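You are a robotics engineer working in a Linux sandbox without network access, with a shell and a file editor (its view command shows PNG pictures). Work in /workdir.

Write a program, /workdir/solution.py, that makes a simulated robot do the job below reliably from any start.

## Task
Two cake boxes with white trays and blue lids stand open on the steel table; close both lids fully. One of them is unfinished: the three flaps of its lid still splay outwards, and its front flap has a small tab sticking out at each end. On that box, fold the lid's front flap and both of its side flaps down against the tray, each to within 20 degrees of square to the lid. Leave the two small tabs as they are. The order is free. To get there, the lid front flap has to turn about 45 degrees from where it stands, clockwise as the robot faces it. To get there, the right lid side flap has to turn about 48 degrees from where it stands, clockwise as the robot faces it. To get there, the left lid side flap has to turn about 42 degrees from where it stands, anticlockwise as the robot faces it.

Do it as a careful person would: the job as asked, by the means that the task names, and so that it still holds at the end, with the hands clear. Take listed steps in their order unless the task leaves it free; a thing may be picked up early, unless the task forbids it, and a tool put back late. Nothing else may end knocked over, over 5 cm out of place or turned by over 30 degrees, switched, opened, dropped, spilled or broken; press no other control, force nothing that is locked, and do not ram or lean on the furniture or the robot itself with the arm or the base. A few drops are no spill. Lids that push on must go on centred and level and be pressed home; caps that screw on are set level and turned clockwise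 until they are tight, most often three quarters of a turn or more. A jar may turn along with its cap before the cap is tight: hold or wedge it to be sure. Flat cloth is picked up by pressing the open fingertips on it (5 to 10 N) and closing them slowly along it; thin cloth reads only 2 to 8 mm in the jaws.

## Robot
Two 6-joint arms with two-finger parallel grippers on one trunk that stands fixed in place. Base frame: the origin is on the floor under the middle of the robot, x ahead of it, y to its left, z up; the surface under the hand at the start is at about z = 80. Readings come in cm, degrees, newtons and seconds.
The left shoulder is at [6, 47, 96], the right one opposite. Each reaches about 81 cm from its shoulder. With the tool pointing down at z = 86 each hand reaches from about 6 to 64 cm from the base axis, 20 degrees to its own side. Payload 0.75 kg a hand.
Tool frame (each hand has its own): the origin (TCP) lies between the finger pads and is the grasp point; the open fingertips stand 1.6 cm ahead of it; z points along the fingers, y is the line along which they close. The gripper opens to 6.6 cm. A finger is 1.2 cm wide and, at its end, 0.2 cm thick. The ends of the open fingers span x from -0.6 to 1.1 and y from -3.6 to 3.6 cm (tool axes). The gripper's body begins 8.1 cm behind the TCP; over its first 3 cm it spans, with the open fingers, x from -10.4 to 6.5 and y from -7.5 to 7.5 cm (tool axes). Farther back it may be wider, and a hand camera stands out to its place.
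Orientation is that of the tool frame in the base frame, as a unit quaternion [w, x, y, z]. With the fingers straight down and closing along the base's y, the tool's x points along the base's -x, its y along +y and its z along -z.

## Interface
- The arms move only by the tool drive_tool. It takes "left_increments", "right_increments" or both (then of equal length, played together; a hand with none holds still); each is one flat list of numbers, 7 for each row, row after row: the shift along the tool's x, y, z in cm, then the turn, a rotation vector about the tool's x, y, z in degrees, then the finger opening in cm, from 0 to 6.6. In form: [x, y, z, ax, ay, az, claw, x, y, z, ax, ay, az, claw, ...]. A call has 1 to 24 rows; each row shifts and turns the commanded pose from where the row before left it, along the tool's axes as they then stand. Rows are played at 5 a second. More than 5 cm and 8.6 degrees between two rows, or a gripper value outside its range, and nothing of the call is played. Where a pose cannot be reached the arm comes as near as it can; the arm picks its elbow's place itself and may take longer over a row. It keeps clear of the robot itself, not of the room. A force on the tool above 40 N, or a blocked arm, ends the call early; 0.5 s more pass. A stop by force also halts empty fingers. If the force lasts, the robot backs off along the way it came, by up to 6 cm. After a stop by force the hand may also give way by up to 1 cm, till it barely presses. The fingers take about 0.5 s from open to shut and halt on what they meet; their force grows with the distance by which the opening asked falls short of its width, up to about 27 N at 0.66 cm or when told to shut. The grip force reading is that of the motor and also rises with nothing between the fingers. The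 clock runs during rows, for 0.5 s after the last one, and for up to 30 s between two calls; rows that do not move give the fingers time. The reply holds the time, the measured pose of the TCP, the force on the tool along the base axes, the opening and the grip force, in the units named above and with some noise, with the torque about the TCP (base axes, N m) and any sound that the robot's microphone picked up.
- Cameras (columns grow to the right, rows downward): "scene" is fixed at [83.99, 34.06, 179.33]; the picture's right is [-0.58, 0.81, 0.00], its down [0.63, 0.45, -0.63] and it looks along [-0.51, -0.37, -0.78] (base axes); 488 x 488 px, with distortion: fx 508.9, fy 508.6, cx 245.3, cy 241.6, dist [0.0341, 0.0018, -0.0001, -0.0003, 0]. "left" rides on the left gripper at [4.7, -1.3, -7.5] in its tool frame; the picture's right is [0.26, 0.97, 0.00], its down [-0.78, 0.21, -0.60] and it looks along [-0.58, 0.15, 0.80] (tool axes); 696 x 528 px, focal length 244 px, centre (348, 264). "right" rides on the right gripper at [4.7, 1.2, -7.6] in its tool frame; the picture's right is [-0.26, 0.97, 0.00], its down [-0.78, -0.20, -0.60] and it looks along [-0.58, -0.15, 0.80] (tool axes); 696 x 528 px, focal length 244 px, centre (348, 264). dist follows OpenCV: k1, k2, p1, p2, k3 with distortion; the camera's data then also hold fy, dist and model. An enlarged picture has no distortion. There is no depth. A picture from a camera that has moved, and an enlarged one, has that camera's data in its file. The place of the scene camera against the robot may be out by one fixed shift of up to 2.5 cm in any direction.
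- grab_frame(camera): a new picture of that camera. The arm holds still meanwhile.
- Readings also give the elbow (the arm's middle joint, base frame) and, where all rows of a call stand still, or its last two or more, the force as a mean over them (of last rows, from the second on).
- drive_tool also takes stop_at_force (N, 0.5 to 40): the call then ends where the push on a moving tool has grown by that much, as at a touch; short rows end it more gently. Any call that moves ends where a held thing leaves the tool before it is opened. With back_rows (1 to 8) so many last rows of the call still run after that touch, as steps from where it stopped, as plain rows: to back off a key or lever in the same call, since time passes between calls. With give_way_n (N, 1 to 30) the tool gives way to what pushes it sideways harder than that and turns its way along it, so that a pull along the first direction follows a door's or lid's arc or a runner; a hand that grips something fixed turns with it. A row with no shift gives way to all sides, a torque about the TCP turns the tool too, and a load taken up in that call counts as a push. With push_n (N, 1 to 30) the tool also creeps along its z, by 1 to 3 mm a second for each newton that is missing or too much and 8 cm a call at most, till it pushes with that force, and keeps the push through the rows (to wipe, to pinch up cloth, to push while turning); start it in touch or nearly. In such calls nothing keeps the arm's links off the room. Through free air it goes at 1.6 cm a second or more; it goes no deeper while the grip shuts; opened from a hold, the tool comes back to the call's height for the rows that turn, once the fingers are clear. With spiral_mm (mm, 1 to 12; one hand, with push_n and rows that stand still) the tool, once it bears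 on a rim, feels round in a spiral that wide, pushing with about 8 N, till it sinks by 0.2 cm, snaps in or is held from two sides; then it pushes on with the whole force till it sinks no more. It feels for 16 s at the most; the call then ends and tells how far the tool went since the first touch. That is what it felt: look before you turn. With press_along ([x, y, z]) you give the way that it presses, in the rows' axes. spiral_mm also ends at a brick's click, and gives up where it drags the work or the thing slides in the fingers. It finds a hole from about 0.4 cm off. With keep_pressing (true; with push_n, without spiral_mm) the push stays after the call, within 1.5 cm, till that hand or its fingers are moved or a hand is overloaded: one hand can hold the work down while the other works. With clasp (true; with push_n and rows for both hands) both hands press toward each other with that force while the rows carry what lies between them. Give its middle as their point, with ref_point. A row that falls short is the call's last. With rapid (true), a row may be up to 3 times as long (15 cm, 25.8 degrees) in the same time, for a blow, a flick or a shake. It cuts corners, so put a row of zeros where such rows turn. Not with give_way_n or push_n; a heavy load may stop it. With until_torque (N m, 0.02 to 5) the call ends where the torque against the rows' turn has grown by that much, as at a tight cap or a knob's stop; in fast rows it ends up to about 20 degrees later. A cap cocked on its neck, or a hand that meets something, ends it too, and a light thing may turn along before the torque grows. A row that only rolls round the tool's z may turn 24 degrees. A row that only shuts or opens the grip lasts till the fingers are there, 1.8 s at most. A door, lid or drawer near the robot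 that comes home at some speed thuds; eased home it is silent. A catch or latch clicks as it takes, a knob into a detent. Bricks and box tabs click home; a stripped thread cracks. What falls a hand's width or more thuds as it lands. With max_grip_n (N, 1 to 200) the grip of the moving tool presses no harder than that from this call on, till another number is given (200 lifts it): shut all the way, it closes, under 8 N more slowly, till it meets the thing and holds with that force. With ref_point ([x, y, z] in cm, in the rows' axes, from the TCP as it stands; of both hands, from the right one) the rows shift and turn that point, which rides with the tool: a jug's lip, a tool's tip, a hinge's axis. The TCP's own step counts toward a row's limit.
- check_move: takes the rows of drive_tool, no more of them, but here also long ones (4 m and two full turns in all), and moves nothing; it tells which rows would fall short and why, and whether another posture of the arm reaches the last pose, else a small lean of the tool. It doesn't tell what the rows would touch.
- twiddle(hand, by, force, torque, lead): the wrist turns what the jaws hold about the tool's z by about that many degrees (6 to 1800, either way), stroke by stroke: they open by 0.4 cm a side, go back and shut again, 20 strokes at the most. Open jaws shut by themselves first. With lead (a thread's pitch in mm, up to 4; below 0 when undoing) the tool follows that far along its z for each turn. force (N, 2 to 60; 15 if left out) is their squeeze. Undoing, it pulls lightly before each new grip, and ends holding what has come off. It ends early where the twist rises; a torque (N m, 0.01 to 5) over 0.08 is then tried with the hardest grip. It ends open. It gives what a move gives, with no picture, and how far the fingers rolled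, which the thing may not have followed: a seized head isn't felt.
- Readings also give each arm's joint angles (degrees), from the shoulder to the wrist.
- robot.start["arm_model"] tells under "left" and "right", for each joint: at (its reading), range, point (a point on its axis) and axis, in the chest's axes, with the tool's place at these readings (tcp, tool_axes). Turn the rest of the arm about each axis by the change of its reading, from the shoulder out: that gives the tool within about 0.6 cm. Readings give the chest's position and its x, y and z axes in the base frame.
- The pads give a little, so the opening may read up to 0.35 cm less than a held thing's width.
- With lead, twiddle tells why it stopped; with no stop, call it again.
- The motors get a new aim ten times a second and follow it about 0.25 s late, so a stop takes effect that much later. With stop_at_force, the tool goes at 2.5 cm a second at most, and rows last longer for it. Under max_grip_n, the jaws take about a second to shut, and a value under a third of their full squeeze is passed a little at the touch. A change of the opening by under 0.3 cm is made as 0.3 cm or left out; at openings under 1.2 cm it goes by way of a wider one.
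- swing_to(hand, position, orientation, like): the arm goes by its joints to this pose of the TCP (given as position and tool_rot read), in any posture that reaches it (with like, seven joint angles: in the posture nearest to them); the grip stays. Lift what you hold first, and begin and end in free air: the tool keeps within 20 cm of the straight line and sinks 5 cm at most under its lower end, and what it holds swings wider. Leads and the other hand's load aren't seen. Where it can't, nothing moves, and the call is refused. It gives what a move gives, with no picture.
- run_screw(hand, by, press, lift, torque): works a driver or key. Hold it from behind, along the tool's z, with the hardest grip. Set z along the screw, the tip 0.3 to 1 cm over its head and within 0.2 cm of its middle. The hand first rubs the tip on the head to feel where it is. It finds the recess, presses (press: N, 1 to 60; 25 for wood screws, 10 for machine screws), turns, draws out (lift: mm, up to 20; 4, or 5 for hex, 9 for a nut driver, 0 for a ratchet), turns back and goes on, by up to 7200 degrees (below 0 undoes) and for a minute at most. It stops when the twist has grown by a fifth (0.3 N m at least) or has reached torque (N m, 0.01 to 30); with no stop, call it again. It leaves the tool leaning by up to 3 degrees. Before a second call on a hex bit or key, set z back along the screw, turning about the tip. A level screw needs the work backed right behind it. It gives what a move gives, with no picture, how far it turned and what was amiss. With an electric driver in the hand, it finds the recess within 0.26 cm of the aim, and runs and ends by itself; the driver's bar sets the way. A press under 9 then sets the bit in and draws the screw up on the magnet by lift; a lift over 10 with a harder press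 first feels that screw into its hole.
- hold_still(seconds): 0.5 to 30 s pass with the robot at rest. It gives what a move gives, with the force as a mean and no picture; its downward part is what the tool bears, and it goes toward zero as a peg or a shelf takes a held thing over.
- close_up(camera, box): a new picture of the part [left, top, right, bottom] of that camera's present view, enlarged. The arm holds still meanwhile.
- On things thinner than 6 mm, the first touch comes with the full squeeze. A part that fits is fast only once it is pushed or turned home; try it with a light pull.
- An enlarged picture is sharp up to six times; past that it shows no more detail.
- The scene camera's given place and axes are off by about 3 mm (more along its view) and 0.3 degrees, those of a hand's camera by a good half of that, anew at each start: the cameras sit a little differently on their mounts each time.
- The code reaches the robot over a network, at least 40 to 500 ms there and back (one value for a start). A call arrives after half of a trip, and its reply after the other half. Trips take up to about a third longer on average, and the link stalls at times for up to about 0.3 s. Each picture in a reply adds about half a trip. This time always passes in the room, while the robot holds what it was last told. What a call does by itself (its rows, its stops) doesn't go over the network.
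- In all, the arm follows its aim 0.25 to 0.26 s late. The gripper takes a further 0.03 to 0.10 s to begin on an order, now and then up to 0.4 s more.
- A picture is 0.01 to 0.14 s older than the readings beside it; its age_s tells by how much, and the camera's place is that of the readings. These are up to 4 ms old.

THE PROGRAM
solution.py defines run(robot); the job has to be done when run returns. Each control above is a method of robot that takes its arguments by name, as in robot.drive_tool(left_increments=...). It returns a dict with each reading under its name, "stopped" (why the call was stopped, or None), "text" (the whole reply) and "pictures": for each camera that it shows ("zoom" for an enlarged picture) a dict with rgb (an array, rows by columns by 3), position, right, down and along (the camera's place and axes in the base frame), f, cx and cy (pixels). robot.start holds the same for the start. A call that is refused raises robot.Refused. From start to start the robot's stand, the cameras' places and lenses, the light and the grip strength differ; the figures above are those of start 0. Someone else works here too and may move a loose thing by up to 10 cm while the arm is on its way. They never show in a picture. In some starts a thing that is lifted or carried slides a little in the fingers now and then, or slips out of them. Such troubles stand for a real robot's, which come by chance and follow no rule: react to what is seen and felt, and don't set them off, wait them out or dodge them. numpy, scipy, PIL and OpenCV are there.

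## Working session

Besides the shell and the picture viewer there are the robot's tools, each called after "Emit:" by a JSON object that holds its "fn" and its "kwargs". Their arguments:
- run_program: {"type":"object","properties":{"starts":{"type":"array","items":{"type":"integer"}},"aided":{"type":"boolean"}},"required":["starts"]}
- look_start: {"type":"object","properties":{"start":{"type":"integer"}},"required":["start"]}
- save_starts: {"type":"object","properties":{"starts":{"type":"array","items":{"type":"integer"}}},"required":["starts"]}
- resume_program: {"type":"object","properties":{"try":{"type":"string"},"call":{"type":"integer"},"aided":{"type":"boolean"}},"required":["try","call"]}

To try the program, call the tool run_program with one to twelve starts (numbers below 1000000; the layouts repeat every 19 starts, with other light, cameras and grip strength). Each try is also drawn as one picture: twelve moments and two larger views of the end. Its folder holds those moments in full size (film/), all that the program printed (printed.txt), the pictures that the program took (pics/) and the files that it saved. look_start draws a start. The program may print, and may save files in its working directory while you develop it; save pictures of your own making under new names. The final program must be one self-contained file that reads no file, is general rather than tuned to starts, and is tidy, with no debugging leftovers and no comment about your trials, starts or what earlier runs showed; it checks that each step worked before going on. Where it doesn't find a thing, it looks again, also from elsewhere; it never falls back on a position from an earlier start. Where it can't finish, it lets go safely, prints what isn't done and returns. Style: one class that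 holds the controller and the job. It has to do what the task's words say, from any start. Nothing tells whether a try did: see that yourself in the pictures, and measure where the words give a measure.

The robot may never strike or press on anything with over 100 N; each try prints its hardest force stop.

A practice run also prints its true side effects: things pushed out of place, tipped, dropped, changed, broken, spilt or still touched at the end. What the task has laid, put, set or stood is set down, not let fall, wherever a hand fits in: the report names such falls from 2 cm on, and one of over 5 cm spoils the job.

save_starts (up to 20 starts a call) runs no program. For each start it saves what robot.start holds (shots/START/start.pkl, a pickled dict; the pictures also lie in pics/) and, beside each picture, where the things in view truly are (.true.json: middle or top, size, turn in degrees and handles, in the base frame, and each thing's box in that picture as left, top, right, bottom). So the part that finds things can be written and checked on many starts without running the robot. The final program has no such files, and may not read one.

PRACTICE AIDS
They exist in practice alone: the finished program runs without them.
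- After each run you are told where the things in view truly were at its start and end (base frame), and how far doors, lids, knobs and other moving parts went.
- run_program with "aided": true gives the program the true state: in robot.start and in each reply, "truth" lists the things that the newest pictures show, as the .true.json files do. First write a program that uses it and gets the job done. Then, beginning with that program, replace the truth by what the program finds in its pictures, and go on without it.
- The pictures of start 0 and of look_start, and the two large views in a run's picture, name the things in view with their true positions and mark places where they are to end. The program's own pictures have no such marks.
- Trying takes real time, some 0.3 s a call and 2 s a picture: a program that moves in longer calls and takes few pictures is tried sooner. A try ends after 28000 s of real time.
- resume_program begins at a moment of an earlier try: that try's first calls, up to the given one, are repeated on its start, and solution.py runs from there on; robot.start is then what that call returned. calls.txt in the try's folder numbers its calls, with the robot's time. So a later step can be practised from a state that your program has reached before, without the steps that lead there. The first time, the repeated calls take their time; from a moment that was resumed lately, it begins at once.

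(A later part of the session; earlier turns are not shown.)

```bash
cd /workdir && ls && ls dev runs && wc -l dev/v1.py && cat dev/v1.py
```

```text
dev
m.png
m2.png
m_scene.png
pics
runs
shots
solution.py
start0
summ.py
dev:
an1.py
an2.py
an3.py
e1.py
e2.py
e3.py
e4.py
fake.py
lib.py
show.py
t1.py
v1.py

runs:
002_start0
003_start0
004_start0
005_start0
005_start19
006_start0
007_start0
008_start0
008_start5
480 dev/v1.py
import numpy as np
import pickle
from scipy.spatial.transform import Rotation
np.set_printoptions(precision=2,suppress=True,linewidth=200)

HANDS = ("left", "right")
UP = np.array([0.0, 0.0, 1.0])
X, Y, YAW, LID, FRONT, LEFT, RIGHT = range(7)
FLAPS = {"left": LEFT, "right": RIGHT, "front": FRONT}
FORMED, SPLAYED = 0, 1
TRAY_HALF, TRAY_HEIGHT = 9.8, 8.0
LID_HALF, LID_LENGTH, FLAP_DEPTH, TAB_REACH = 10.05, 19.9, 6.8, 16.6
TIP = 1.5
DEAD_BAND = np.radians([0.12, 0.88, 0.53, 0.1, 0.3, 0.2])
HAND_BALLS = np.array(
    [[0, 0, -0.3, 0.5], [0, 0, -1.5, 0.9], [0, 0, -3, 1.5], [0, 0, -4.7, 2.2], [0, 0, -6.7, 3.0],
     [4.7, 0, -10, 2.2], [-7, 0, -13, 2.8], [-10, 0, -12.5, 2.8], [-2, 0, -13, 3.2], [0, 0, -17, 3.2], [0, 0, -21.5, 3.5]]
    + [[x, y, -10.3, 2.0] for x in (-2.8, 0.7) for y in (-6, -3, 0, 3, 6)])


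def unit(v):
    v = np.asarray(v, float)
    return v / np.linalg.norm(v, axis=-1, keepdims=True)


def turn(v):
    v = np.asarray(v, float)
    return Rotation.from_rotvec(v.reshape(-1, 3)).as_matrix().reshape(v.shape + (3,))


def turn_vector(m):
    return Rotation.from_matrix(m.reshape(-1, 3, 3)).as_rotvec().reshape(m.shape[:-1])


def cos_sin(degrees):
    return np.cos(np.radians(degrees)), np.sin(np.radians(degrees))


class Trouble(Exception):
    pass


class BoxCloser:
    def __init__(self, robot):
        self.robot = robot
        self.readings = robot.start
        self.table = 80.0
        self.boxes = np.zeros((2, 7))
        self.arms = {hand: self.arm_model(hand) for hand in HANDS}
        self.aim = {hand: self.read_pose(hand) for hand in HANDS}
        self.sag = {hand: np.zeros(6) for hand in HANDS}
        self.sense = {hand: np.zeros(6) for hand in HANDS}
        self.opening = {hand: robot.start[hand + "_grip_width"] for hand in HANDS}
        self.T = {}
        self.data = []
        self.lags = []
        self.rng = np.random.default_rng(int(robot.start['pictures']['scene']['rgb'].sum()))
        self.truth(robot.start)

    # ---- dev
    def truth(self, r):
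        self.seen = set()
        for t in r.get('truth') or []:
            self.T[t['name']] = t; self.seen.add(t['name'])

    def true_boxes(self):
        T = self.T; B = np.zeros((2, 7))
        for k, n in enumerate(('box lid', 'lid')):
            t = T[n]; ax = np.array(t['axis']) * (1 if k == 0 else -1)
            yaw = np.degrees(np.arctan2(-ax[0], ax[1]))
            if k == 0 and 'cake box' in self.seen: yaw = T['cake box']['yaw'] + 90
            if k == 1 and 'right lid side flap' in self.seen and 'left lid side flap' in self.seen:
                d = np.array(T['left lid side flap']['pivot']) - T['right lid side flap']['pivot']
                yaw = (yaw + np.degrees(np.arctan2(-d[0], d[1]))) / 2
            c, s = cos_sin(yaw)
            B[k, :3] = t['pivot'][0] - TRAY_HALF * c, t['pivot'][1] - TRAY_HALF * s, yaw
        B[0, 3:] = T['box lid']['now'], 90, 90, 90
        B[1, 3:] = 89.1 - T['lid']['now'], T['lid front flap']['now'], T['left lid side flap']['now'], T.get('right lid side flap', {'now': 42})['now']
        return B

    def rep(self, tag, hand=None, goal=None):
        B = self.true_boxes()
        o = f"{tag} t={self.readings['t']} A{B[0, :4]} B{B[1]} tabs {self.T['left lid tab']['now']} {self.T['right lid tab']['now']}"
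        for n in ('back wall flap', 'left wall flap'):
            if n in self.seen: o += f" {n[0]}w {self.T[n]['now']}"
        if hand:
            p = self.read_pose(hand)[0]
            o += f" {hand[0]} tip {p} F {np.array(self.readings[hand + '_contact_force'])}"
            if goal is not None: o += f" err {p - self.forward(hand, goal)[0]}"
        print(o)

    def record(self, tag, cams):
        pics = {}
        for c in cams:
            if c == 'zoom':
                cam = self.robot.start['pictures']['scene']
                P = np.concatenate([self.corners(k, self.boxes[k]) for k in (0, 1)])
                d = P - cam['position']; z = d @ cam['along']
                uv = np.c_[cam['cx'] + cam['f'] * (d @ cam['right']) / z, cam['cy'] + cam['f'] * (d @ cam['down']) / z]
                lo = np.clip(uv.min(0) - 25, 0, 488); hi = np.clip(uv.max(0) + 25, 0, 488)
                r = self.robot.close_up(camera='scene', box=[float(v) for v in np.r_[lo, hi]])
            else:
                r = self.robot.grab_frame(camera=c)
            pics[c] = r['pictures'][c]
        self.data.append(dict(tag=tag, pics=pics, true=self.true_boxes(), readings={k: v for k, v in self.readings.items() if k not in ('pictures',)}, opening=dict(self.opening)))
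        pickle.dump((self.robot.start, self.data), open('data.pkl', 'wb')); pickle.dump(self.lags, open('lags.pkl', 'wb'))

    # ---- kinematics
    def arm_model(self, hand):
        model = self.robot.start["arm_model"][hand]
        chest = np.array(self.readings["chest position"])
        axes = np.array(self.readings["chest axes"])
        used = np.linalg.norm(model["axis"], axis=1) > 0.5
        tool = turn(turn_vector((np.array(model["tool_axes"]) @ axes).T))
        return {"used": used, "at": np.radians(model["at"])[used], "range": np.radians(model["range"])[used],
                "point": chest + np.array(model["point"])[used] @ axes,
                "axis": unit(np.array(model["axis"])[used] @ axes),
                "tool": tool, "tip": chest + np.array(model["tcp"]) @ axes + TIP * tool[:, 2]}

    def forward(self, hand, joints):
        arm = self.arms[hand]
        rot = np.broadcast_to(np.eye(3), joints.shape[:-1] + (3, 3))
        shift = np.zeros(joints.shape[:-1] + (3,))
        points, axes = [], []
        for j, (point, axis) in enumerate(zip(arm["point"], arm["axis"])):
            points.append(rot @ point + shift)
            axes.append(rot @ axis)
            rot = rot @ turn((joints[..., j, None] - arm["at"][j]) * axis)
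            shift = points[-1] - rot @ point
        return rot @ arm["tip"] + shift, rot @ arm["tool"], np.stack(points, -2), np.stack(axes, -2)

    def inverse(self, hand, tip, tool, seed, rounds=25):
        arm = self.arms[hand]
        joints = np.broadcast_to(seed, tip.shape[:-1] + (6,)).copy()
        for _ in range(rounds):
            at, rot, points, axes = self.forward(hand, joints)
            error = np.concatenate([tip - at, 20 * turn_vector(tool @ rot.swapaxes(-1, -2))], -1)
            if np.abs(error).max() < 0.005:
                break
            slope = np.concatenate([np.cross(axes, at[..., None, :] - points), 20 * axes], -1)
            step = np.linalg.solve(slope @ slope.swapaxes(-1, -2) + np.eye(6), slope @ error[..., None])[..., 0]
            step /= np.maximum(1, np.abs(step).max(-1, keepdims=True) / 0.4)
            joints = np.clip(joints + step, *arm["range"].T)
        return joints, np.linalg.norm(error, axis=-1)

    def read_pose(self, hand):
        w, x, y, z = self.readings[hand + "_tool_rot"]
        tool = Rotation.from_quat([x, y, z, w]).as_matrix()
        return np.array(self.readings[hand + "_position"]) + TIP * tool[:, 2], tool

    def read_joints(self, hand):
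        seed = np.radians(self.readings[hand + "_joint angles"])[self.arms[hand]["used"]]
        return self.inverse(hand, *self.read_pose(hand), seed)[0]

    def balls(self, hand, joints):
        tip, tool, points, _ = self.forward(hand, joints)
        on_hand = tip[..., None, :] + HAND_BALLS[:, :3] @ tool.swapaxes(-1, -2)
        share = np.linspace(0.15, 1, 7)[:, None]
        on_forearm = points[..., 4:5, :] * (1 - share) + points[..., 2:3, :] * share
        return np.concatenate([on_hand, on_forearm], -2), np.r_[HAND_BALLS[:, 3], np.full(7, 4.0)]

    # ---- motion
    def fill(self, hand, path, step):
        filled = [path[0][None]]
        for a, b in zip(path, path[1:]):
            tip, tool, _, _ = self.forward(hand, np.linspace(a, b, 5))
            length = np.linalg.norm(np.diff(tip, axis=0), axis=1).max()
            angle = np.linalg.norm(turn_vector(tool[1:] @ tool[:-1].swapaxes(1, 2)), axis=1).max()
            count = int(4 * max(length / step, np.degrees(angle) / 4.5)) + 1
            filled.append(np.linspace(a, b, count + 1)[1:])
        return np.concatenate(filled)

    def lean(self, hand, push, keep):
        way = self.aim[hand][1].T @ -UP
        before = self.read_joints(hand)
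        r = self.robot.drive_tool(**{hand + "_increments": [0, 0, 0, 0, 0, 0, 0] * 10}, push_n=push, press_along=[float(v) for v in way], **({'keep_pressing': True} if keep else {}))
        self.readings = r; self.truth(r)
        for l in r['text'].split('\n'):
            if not l.startswith(('t:', 'left_', 'right_', 'chest', 'left joints allow', 'right joints allow')): print('   TXT', l)
        self.aim[hand] = self.aim[hand][0] + self.read_pose(hand)[0] - self.forward(hand, before)[0] - 0.7 * UP, self.aim[hand][1]

    def drive(self, hand, path, step=2.5, free=True):
        start = self.read_joints(hand)
        joints = self.fill(hand, [start, *path], step)
        rows, aims = [], []
        tip, tool = self.aim[hand]
        for before, after in zip(joints, joints[1:]):
            self.sense[hand] = np.clip(self.sense[hand] + (after - before) / np.radians(0.1), -1, 1)
            goal = after + self.sag[hand] + DEAD_BAND * self.sense[hand]
            new_tip, new_tool, _, _ = self.forward(hand, goal)
            shift = tool.T @ (new_tip - TIP * new_tool[:, 2] - tip + TIP * tool[:, 2])
            twist = turn_vector(tool.T @ new_tool)
            parts = int(max(np.linalg.norm(shift) / 4.8, np.degrees(np.linalg.norm(twist)) / 8.3)) + 1
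            for part in range(parts):
                rows.append([*(turn(twist * part / parts).T @ shift / parts), *np.degrees(twist / parts), self.opening[hand]])
            tip, tool = new_tip, new_tool
        self.aim[hand] = tip, tool
        for first in range(0, len(rows), 24):
            flat = [float(v) for row in rows[first:first + 24] for v in row]
            reply = self.robot.drive_tool(**{hand + "_increments": flat})
            self.readings = reply
            self.truth(reply)
            for l in reply['text'].split('\n'):
                if not l.startswith(('t:', 'left_', 'right_', 'chest', 'left joints allow', 'right joints allow')): print('   TXT', l)
            if reply["stopped"] or "out of reach" in reply["text"]:
                self.aim[hand] = self.read_pose(hand)
                self.sag[hand], self.sense[hand] = np.zeros(6), np.zeros(6)
                print('STOPPED'); return False
        self.lags.append((hand, free, start, joints[-1], self.read_joints(hand), self.sense[hand].copy(), self.inverse(hand, *self.aim[hand], joints[-1])[0], step, len(rows)))
        if free:
            self.sag[hand] = self.sag[hand] + 0.8 * (joints[-1] - self.read_joints(hand))

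    def settle(self, hand, goal):
        for _ in range(3):
            if np.linalg.norm(self.read_pose(hand)[0] - self.forward(hand, goal)[0]) < 0.25:
                break
            self.drive(hand, [goal])

    # ---- box model
    def panels(self, kind, box):
        """Rows: origin, along hinge, away from hinge, outward normal; sizes: half width, depth."""
        c, s = cos_sin(box[YAW])
        back, left = np.array([c, s, 0]), np.array([-s, c, 0])
        foot = np.array([box[X], box[Y], self.table])
        hinge = foot + TRAY_HALF * back + TRAY_HEIGHT * UP
        c, s = cos_sin(box[LID])
        ahead, top = -c * back + s * UP, s * back + c * UP
        middle = hinge + LID_LENGTH / 2 * ahead
        frames, sizes = [[hinge, left, ahead, top]], [[LID_HALF, LID_LENGTH]]
        for angle, out, along, reach, half in (
                (box[FRONT], ahead, left, LID_LENGTH / 2, TAB_REACH if kind == SPLAYED else LID_HALF),
                (box[LEFT], left, ahead, LID_HALF, LID_LENGTH / 2 - 0.2),
                (box[RIGHT], -left, ahead, LID_HALF, LID_LENGTH / 2 - 0.2)):
            c, s = cos_sin(angle)
            frames.append([middle + reach * out, along, c * out - s * top, s * out + c * top])
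            sizes.append([half, FLAP_DEPTH])
        for out in (back, -back, left, -left):
            frames.append([foot + TRAY_HALF * out, np.cross(UP, out), UP, out])
            sizes.append([TRAY_HALF, TRAY_HEIGHT])
        return np.array(frames), np.array(sizes)

    def corners(self, kind, box):
        frames, sizes = self.panels(kind, box)
        return np.concatenate([frames[:, 0] + a * sizes[:, :1] * frames[:, 1] + b * sizes[:, 1:] * frames[:, 2]
                               for a in (-1, 1) for b in (0, 1)])

    def box_distance(self, kind, box, points):
        nearest = np.full(points.shape[:-1], np.inf)
        for frame, (half, depth) in zip(*self.panels(kind, box)):
            local = (points - frame[0]) @ frame[1:].T
            gap = local - np.clip(local, [-half, 0, 0], [half, depth, 0])
            nearest = np.minimum(nearest, np.linalg.norm(gap, axis=-1))
        return nearest

    # ---- planning
    def clearance(self, hand, joints, kinds=(FORMED, SPLAYED), others=None):
        centres, radii = self.balls(hand, joints)
        gap = centres[..., 2] - self.table
        for kind in kinds:
            gap = np.minimum(gap, self.box_distance(kind, self.boxes[kind], centres))
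        other = HANDS[hand == "left"]
        other_centres, other_radii = self.balls(other, self.read_joints(other)[None] if others is None else others)
        for posture in other_centres:
            for centre, radius in zip(posture, other_radii):
                gap = np.minimum(gap, np.linalg.norm(centres - centre, axis=-1) - radius - 1.5)
        return (gap - radii).min(-1)

    def tool_frames(self, hand, tips, directions, rolls):
        side = np.cross(UP, tips - self.arms[hand]["point"][1])
        y = unit(side - directions * np.sum(side * directions, -1, keepdims=True))
        return np.stack([np.cross(y, directions), y, directions], -1) @ turn(np.radians(rolls)[..., None] * UP)

    def reach(self, hand, tips, tools):
        arm = self.arms[hand]
        wrist = tips - 21.5 * tools[..., 2] - arm["point"][1]
        now = arm["point"][4] - arm["point"][1]
        swing = (np.arctan2(wrist[..., 1], wrist[..., 0]) - np.arctan2(now[1], now[0])) * arm["axis"][0, 2]
        seed = np.zeros(tips.shape[:-1] + (6,)) + np.radians([0, 10, 85, 0, 60, 0])
        seed[..., 0] = arm["at"][0] + swing
        joints, error = self.inverse(hand, tips, tools, seed)
        spare = np.degrees(np.minimum(joints - arm["range"][:, 0], arm["range"][:, 1] - joints)).min(-1)
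        angles = np.degrees(joints)
        good = (error < 0.1) & (spare > 4) & (angles[..., 2] > 28) & (angles[..., 4] > 12) & (np.abs(angles[..., 3]) < 100)
        return joints, good

    def choose(self, hand, tips, directions, rolls, cost, kind=None, states=(), others=None):
        """tips: options x waypoints x 3."""
        tools = self.tool_frames(hand, tips[:, -1], directions, rolls)
        tools = np.broadcast_to(tools[:, None], tips.shape + (3,))
        joints, good = self.reach(hand, tips, tools)
        good = good.all(1)
        if not good.any():
            raise Trouble(f"the {hand} hand cannot reach")
        joints, cost = joints[good], cost[good]
        room = self.clearance(hand, joints, [k for k in (FORMED, SPLAYED) if k != kind], others).min(1)
        cost = cost + 2 * np.maximum(0, 3 - room) + 0.05 * np.maximum(0, 50 - np.degrees(joints[..., 2]).min(1))
        own = np.zeros(len(joints))
        if kind is not None:
            centres, radii = self.balls(hand, joints)
            wanted = np.r_[-9, -9, -9, 0.3, 1.0, np.full(len(radii) - 5, 2.5)]
            for i, state in enumerate(states):
                own = np.maximum(own, (wanted + radii - self.box_distance(kind, state, centres[:, i])).max(1))
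        cost = cost + 2 * own
        best = np.argmin(cost)
        print('   choose', hand, 'n', good.sum(), 'cost %.2f room %.2f own %.2f' % (cost[best], room[best], own[best]), 'dir', directions[good][best], 'roll', rolls[good][best], 'tip', tips[good][best, -1], 'q', np.degrees(joints[best, -1]))
        if room[best] < 0.3:
            raise Trouble(f"there is no room for the {hand} hand")
        return joints[best]

    def travel(self, hand, goal):
        start = self.read_joints(hand)
        ends = self.clearance(hand, np.array([start, goal]))
        share = np.linspace(0, 1, 25)
        wanted = np.minimum(4.0, np.minimum(ends[0] + 20 * share, ends[1] + 20 * (1 - share)) - 0.3)
        rng = np.random.default_rng(0)
        scale = np.linspace(0, 1, 300)[:, None, None] * np.radians([25, 30, 30, 0, 30, 0])
        bends = rng.normal(size=(300, 2, 6)) * scale
        weights = np.stack([np.sin(np.pi * share), 0.5 * np.sin(2 * np.pi * share)], 1)
        paths = start + share[:, None] * (goal - start) + weights @ bends
        low, high = self.arms[hand]["range"].T
        low, high = low + np.radians([3, 3, 22, 3, 112, 3]), high - np.radians(3)
        legal = ((paths >= np.minimum(low, np.minimum(start, goal)) - 1e-6) & (paths <= np.maximum(high, np.maximum(start, goal)) + 1e-6)).all((1, 2))
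        paths = paths[legal]
        lack = np.maximum(0, wanted - self.clearance(hand, paths)).max(1)
        length = np.linalg.norm(np.diff(paths, axis=1), axis=2).sum(1)
        best = np.argmin(10 * lack + length)
        print('   travel', hand, 'ends', ends, 'lack %.2f' % lack[best], 'best', best, 'of', len(paths))
        if lack[best] > 2:
            raise Trouble(f"no clear way for the {hand} hand")
        steps = max(1, int(np.ceil(25 / (1 + np.degrees(length[best]) / 6))))
        self.drive(hand, list(paths[best][::-steps][::-1]), step=4.0)

    @staticmethod
    def grid(*values):
        return [v.ravel().astype(float) for v in np.meshgrid(*values)]

    def pointing(self, hand, target, tilt, swing):
        away = target - self.arms[hand]["point"][1]
        c, s = cos_sin(np.degrees(np.arctan2(away[..., 1], away[..., 0])) + swing)
        down, out = cos_sin(tilt)
        return np.stack([out * c, out * s, -down], -1)

    def view_pose(self, hand, target, bearing):
        heading, tilt, distance = self.grid(np.arange(-60, 61, 15), [15, 25, 35, 45], [26, 30, 34])
        cost = (heading / 25) ** 2 + ((tilt - 35) / 15) ** 2 + ((distance - 34) / 8) ** 2
        c, s = cos_sin(bearing + heading)
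        down, out = cos_sin(tilt)
        directions = np.stack([out * c, out * s, -down], -1)
        tips = target - distance[:, None] * directions
        tips = tips + 5 * self.tool_frames(hand, tips, directions, 0 * tilt)[..., 0]
        return self.choose(hand, tips[:, None], directions, np.zeros(len(tips)), cost)[0]

    def go_view(self, hand, kind, bearing):
        box = self.boxes[kind]
        goal = self.view_pose(hand, np.array([box[X], box[Y], self.table + TRAY_HEIGHT]), box[YAW] + bearing)
        self.opening[hand] = 6.6
        self.travel(hand, goal)

    def plan_lid(self, hand, kind, end=0):
        box = self.boxes[kind]
        side, radius, tilt, swing = self.grid([-6, -3, 0, 3, 6], [14, 16], [0, 10, 20, 30, 40, 50], [-30, 0, 30])
        cost = (side / 8) ** 2 + (16 - radius) / 8 + ((tilt - 10) / 40) ** 2 + (swing / 60) ** 2
        angles = np.linspace(box[LID], max(end, min(box[LID], 5)), int((box[LID] - end) / 10) + 2)
        states, tips = [], []
        for angle, lift, rise in [(box[LID], 4, 3), (box[LID], 1.5, 0)] + [(a, 0.2, 0) for a in angles] + [(end, 0.3, 0), (end, 7, 0)]:
            states.append(np.r_[box[:LID], angle, box[FRONT:]])
            origin, along, ahead, top = self.panels(kind, states[-1])[0][0]
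            tips.append(origin + side[:, None] * along + radius[:, None] * ahead + lift * top + rise * UP)
        tips = np.stack(tips, 1)
        return self.choose(hand, tips, self.pointing(hand, tips[:, 2], tilt, swing), 0 * tilt, cost, kind, states)

    def plan_fold(self, hand, flap, end=90):
        box = self.boxes[SPLAYED]
        places = [-6, -3, 3, 6] if flap == FRONT else [-4, -2, 0, 2, 4, 6]
        place, lean, skew, roll = self.grid(places, [27, 33, 40], [-30, -20, -10, 0, 10, 20, 30], [-60, -30, 0, 30, 60])
        cost = (place / 8) ** 2 + ((lean - 38) / 15) ** 2 + (skew / 40) ** 2 + (roll / 90) ** 2
        angles = np.linspace(box[flap], max(box[flap], min(end, 80)), int(max(0, end - box[flap]) / 15) + 2)
        states, tips = [], []
        for angle, lift, rise in [(box[flap], 3, 6), (box[flap], 2, 0)] + [(a, 1.0, 0) for a in angles] + [(end, 0.2 if end == 90 else 1.0, 0), (end, 3, 0), (end, 5, 9)]:
            states.append(box.copy())
            states[-1][flap] = angle
            origin, along, away, out = self.panels(SPLAYED, states[-1])[0][flap - LID]
            tips.append(origin + place[:, None] * along + 4.7 * away + lift * out + rise * UP)
        directions = unit(-UP - np.tan(np.radians(lean))[:, None] * out + np.tan(np.radians(skew))[:, None] * along)
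        return self.choose(hand, np.stack(tips, 1), directions, roll, cost, SPLAYED, states, self.home(HANDS[hand == "left"])[None])

    def plan_hold(self, hand, others):
        box = self.boxes[SPLAYED]
        side, radius, tilt, swing = self.grid([-6, -3, 0, 3, 6], [7, 10, 13, 16], [10, 20, 30, 40, 50], [-30, 0, 30])
        cost = (side / 8) ** 2 + ((radius - 12) / 8) ** 2 + ((tilt - 15) / 40) ** 2 + (swing / 60) ** 2
        origin, along, ahead, top = self.panels(SPLAYED, np.r_[box[:LID], 0, box[FRONT:]])[0][0]
        tips = np.stack([origin + side[:, None] * along + radius[:, None] * ahead + lift * top for lift in (6, 1.0, 0)], 1)
        return self.choose(hand, tips, self.pointing(hand, tips[:, -1], tilt, swing), 0 * tilt, cost, SPLAYED, [box] * 3, others)

    def home(self, hand):
        return np.radians([0, -25, 95, 0, 75, 0])

    # ---- job
    def look(self, tag, cams):
        self.record(tag, cams)
        self.boxes = self.true_boxes()
        self.rep('look ' + tag)

    def close_lid(self, hand, kind, end=0):
        path = self.plan_lid(hand, kind, end)
        self.opening[hand] = 0.0
        self.travel(hand, path[0])
        self.settle(hand, path[0])
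        self.rep('pre', hand, path[0])
        if end: self.record('prelid', ['zoom', hand])
        for i, q in enumerate(path[1:-2]):
            self.drive(hand, [q], 0.7)
            self.rep('lid', hand, q)
        self.drive(hand, [path[-2]], 0.15)
        self.rep('home', hand, path[-2])
        if not end:
            self.lean(hand, 3, False)
            self.rep('press', hand, path[-2])
        self.drive(hand, [path[-1]], 1.5)
        self.rep('up', hand, path[-1])

    def fold(self, hand, flap, end=90):
        holder = HANDS[hand == "left"]
        path = self.plan_fold(hand, flap, end)
        hold = self.plan_hold(holder, np.r_[path[[0, 1, -3, -1]], self.read_joints(hand)[None]])
        self.opening[hand] = self.opening[holder] = 0.0
        self.travel(holder, hold[0])
        self.travel(hand, path[0])
        if end < 90: self.record('prefold', ['zoom', hand, holder])
        self.drive(holder, [hold[1]], 1.5)
        self.settle(holder, hold[1])
        self.rep('hold1', holder, hold[1])
        self.lean(holder, 4, True)
        self.rep('hold2', holder, hold[2])
        self.drive(hand, [path[1]], 1.5)
        self.settle(hand, path[1])
        self.rep('pre', hand, path[1])
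        for i, q in enumerate(path[2:-3]):
            self.drive(hand, [q], 0.6)
            self.rep('fold', hand, q)
        if end == 90:
            for q in np.linspace(path[-4], path[-3], 6)[1:]:
                if self.drive(hand, [q], 0.3, free=False) is False: break
                self.rep('push', hand, q)
        self.drive(hand, [path[-2]], 1.0)
        self.rep('out', hand, path[-2])
        self.drive(hand, [path[-1]], 2.0)
        self.rep('hold3', holder, hold[2])
        self.drive(holder, [hold[0]], 1.5)
        self.rep('off', holder, hold[0])

    def run(self):
        self.boxes = self.true_boxes()
        self.go_view("left", FORMED, -60)
        self.go_view("right", SPLAYED, 45)
        self.look('survey', ['zoom', 'left', 'right'])
        for end in (self.rng.uniform(4, 20), 0):
            self.close_lid("left", FORMED, end)
            self.boxes = self.true_boxes()
            self.go_view("left", FORMED, -60)
            self.look('lidA' + '-' * bool(end), ['zoom', 'left'])
        for end in (self.rng.uniform(4, 20), 0):
            self.close_lid("right", SPLAYED, end)
            self.boxes = self.true_boxes()
            self.go_view("right", SPLAYED, 45)
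            self.go_view("left", SPLAYED, -55)
            self.look('lidB' + '-' * bool(end), ['zoom', 'left', 'right'])
        for name, hand in (("left", "left"), ("right", "right"), ("front", "right")):
            for end in (self.rng.uniform(58, 78), 90):
                self.fold(hand, FLAPS[name], end)
                self.boxes = self.true_boxes()
                self.go_view("right", SPLAYED, 45)
                self.go_view("left", SPLAYED, -55)
                self.look(name + '-' * (end < 90), ['zoom', 'left', 'right'])
        self.truth(self.robot.hold_still(seconds=10))
        self.rep('end')


def run(robot):
    BoxCloser(robot).run()
```

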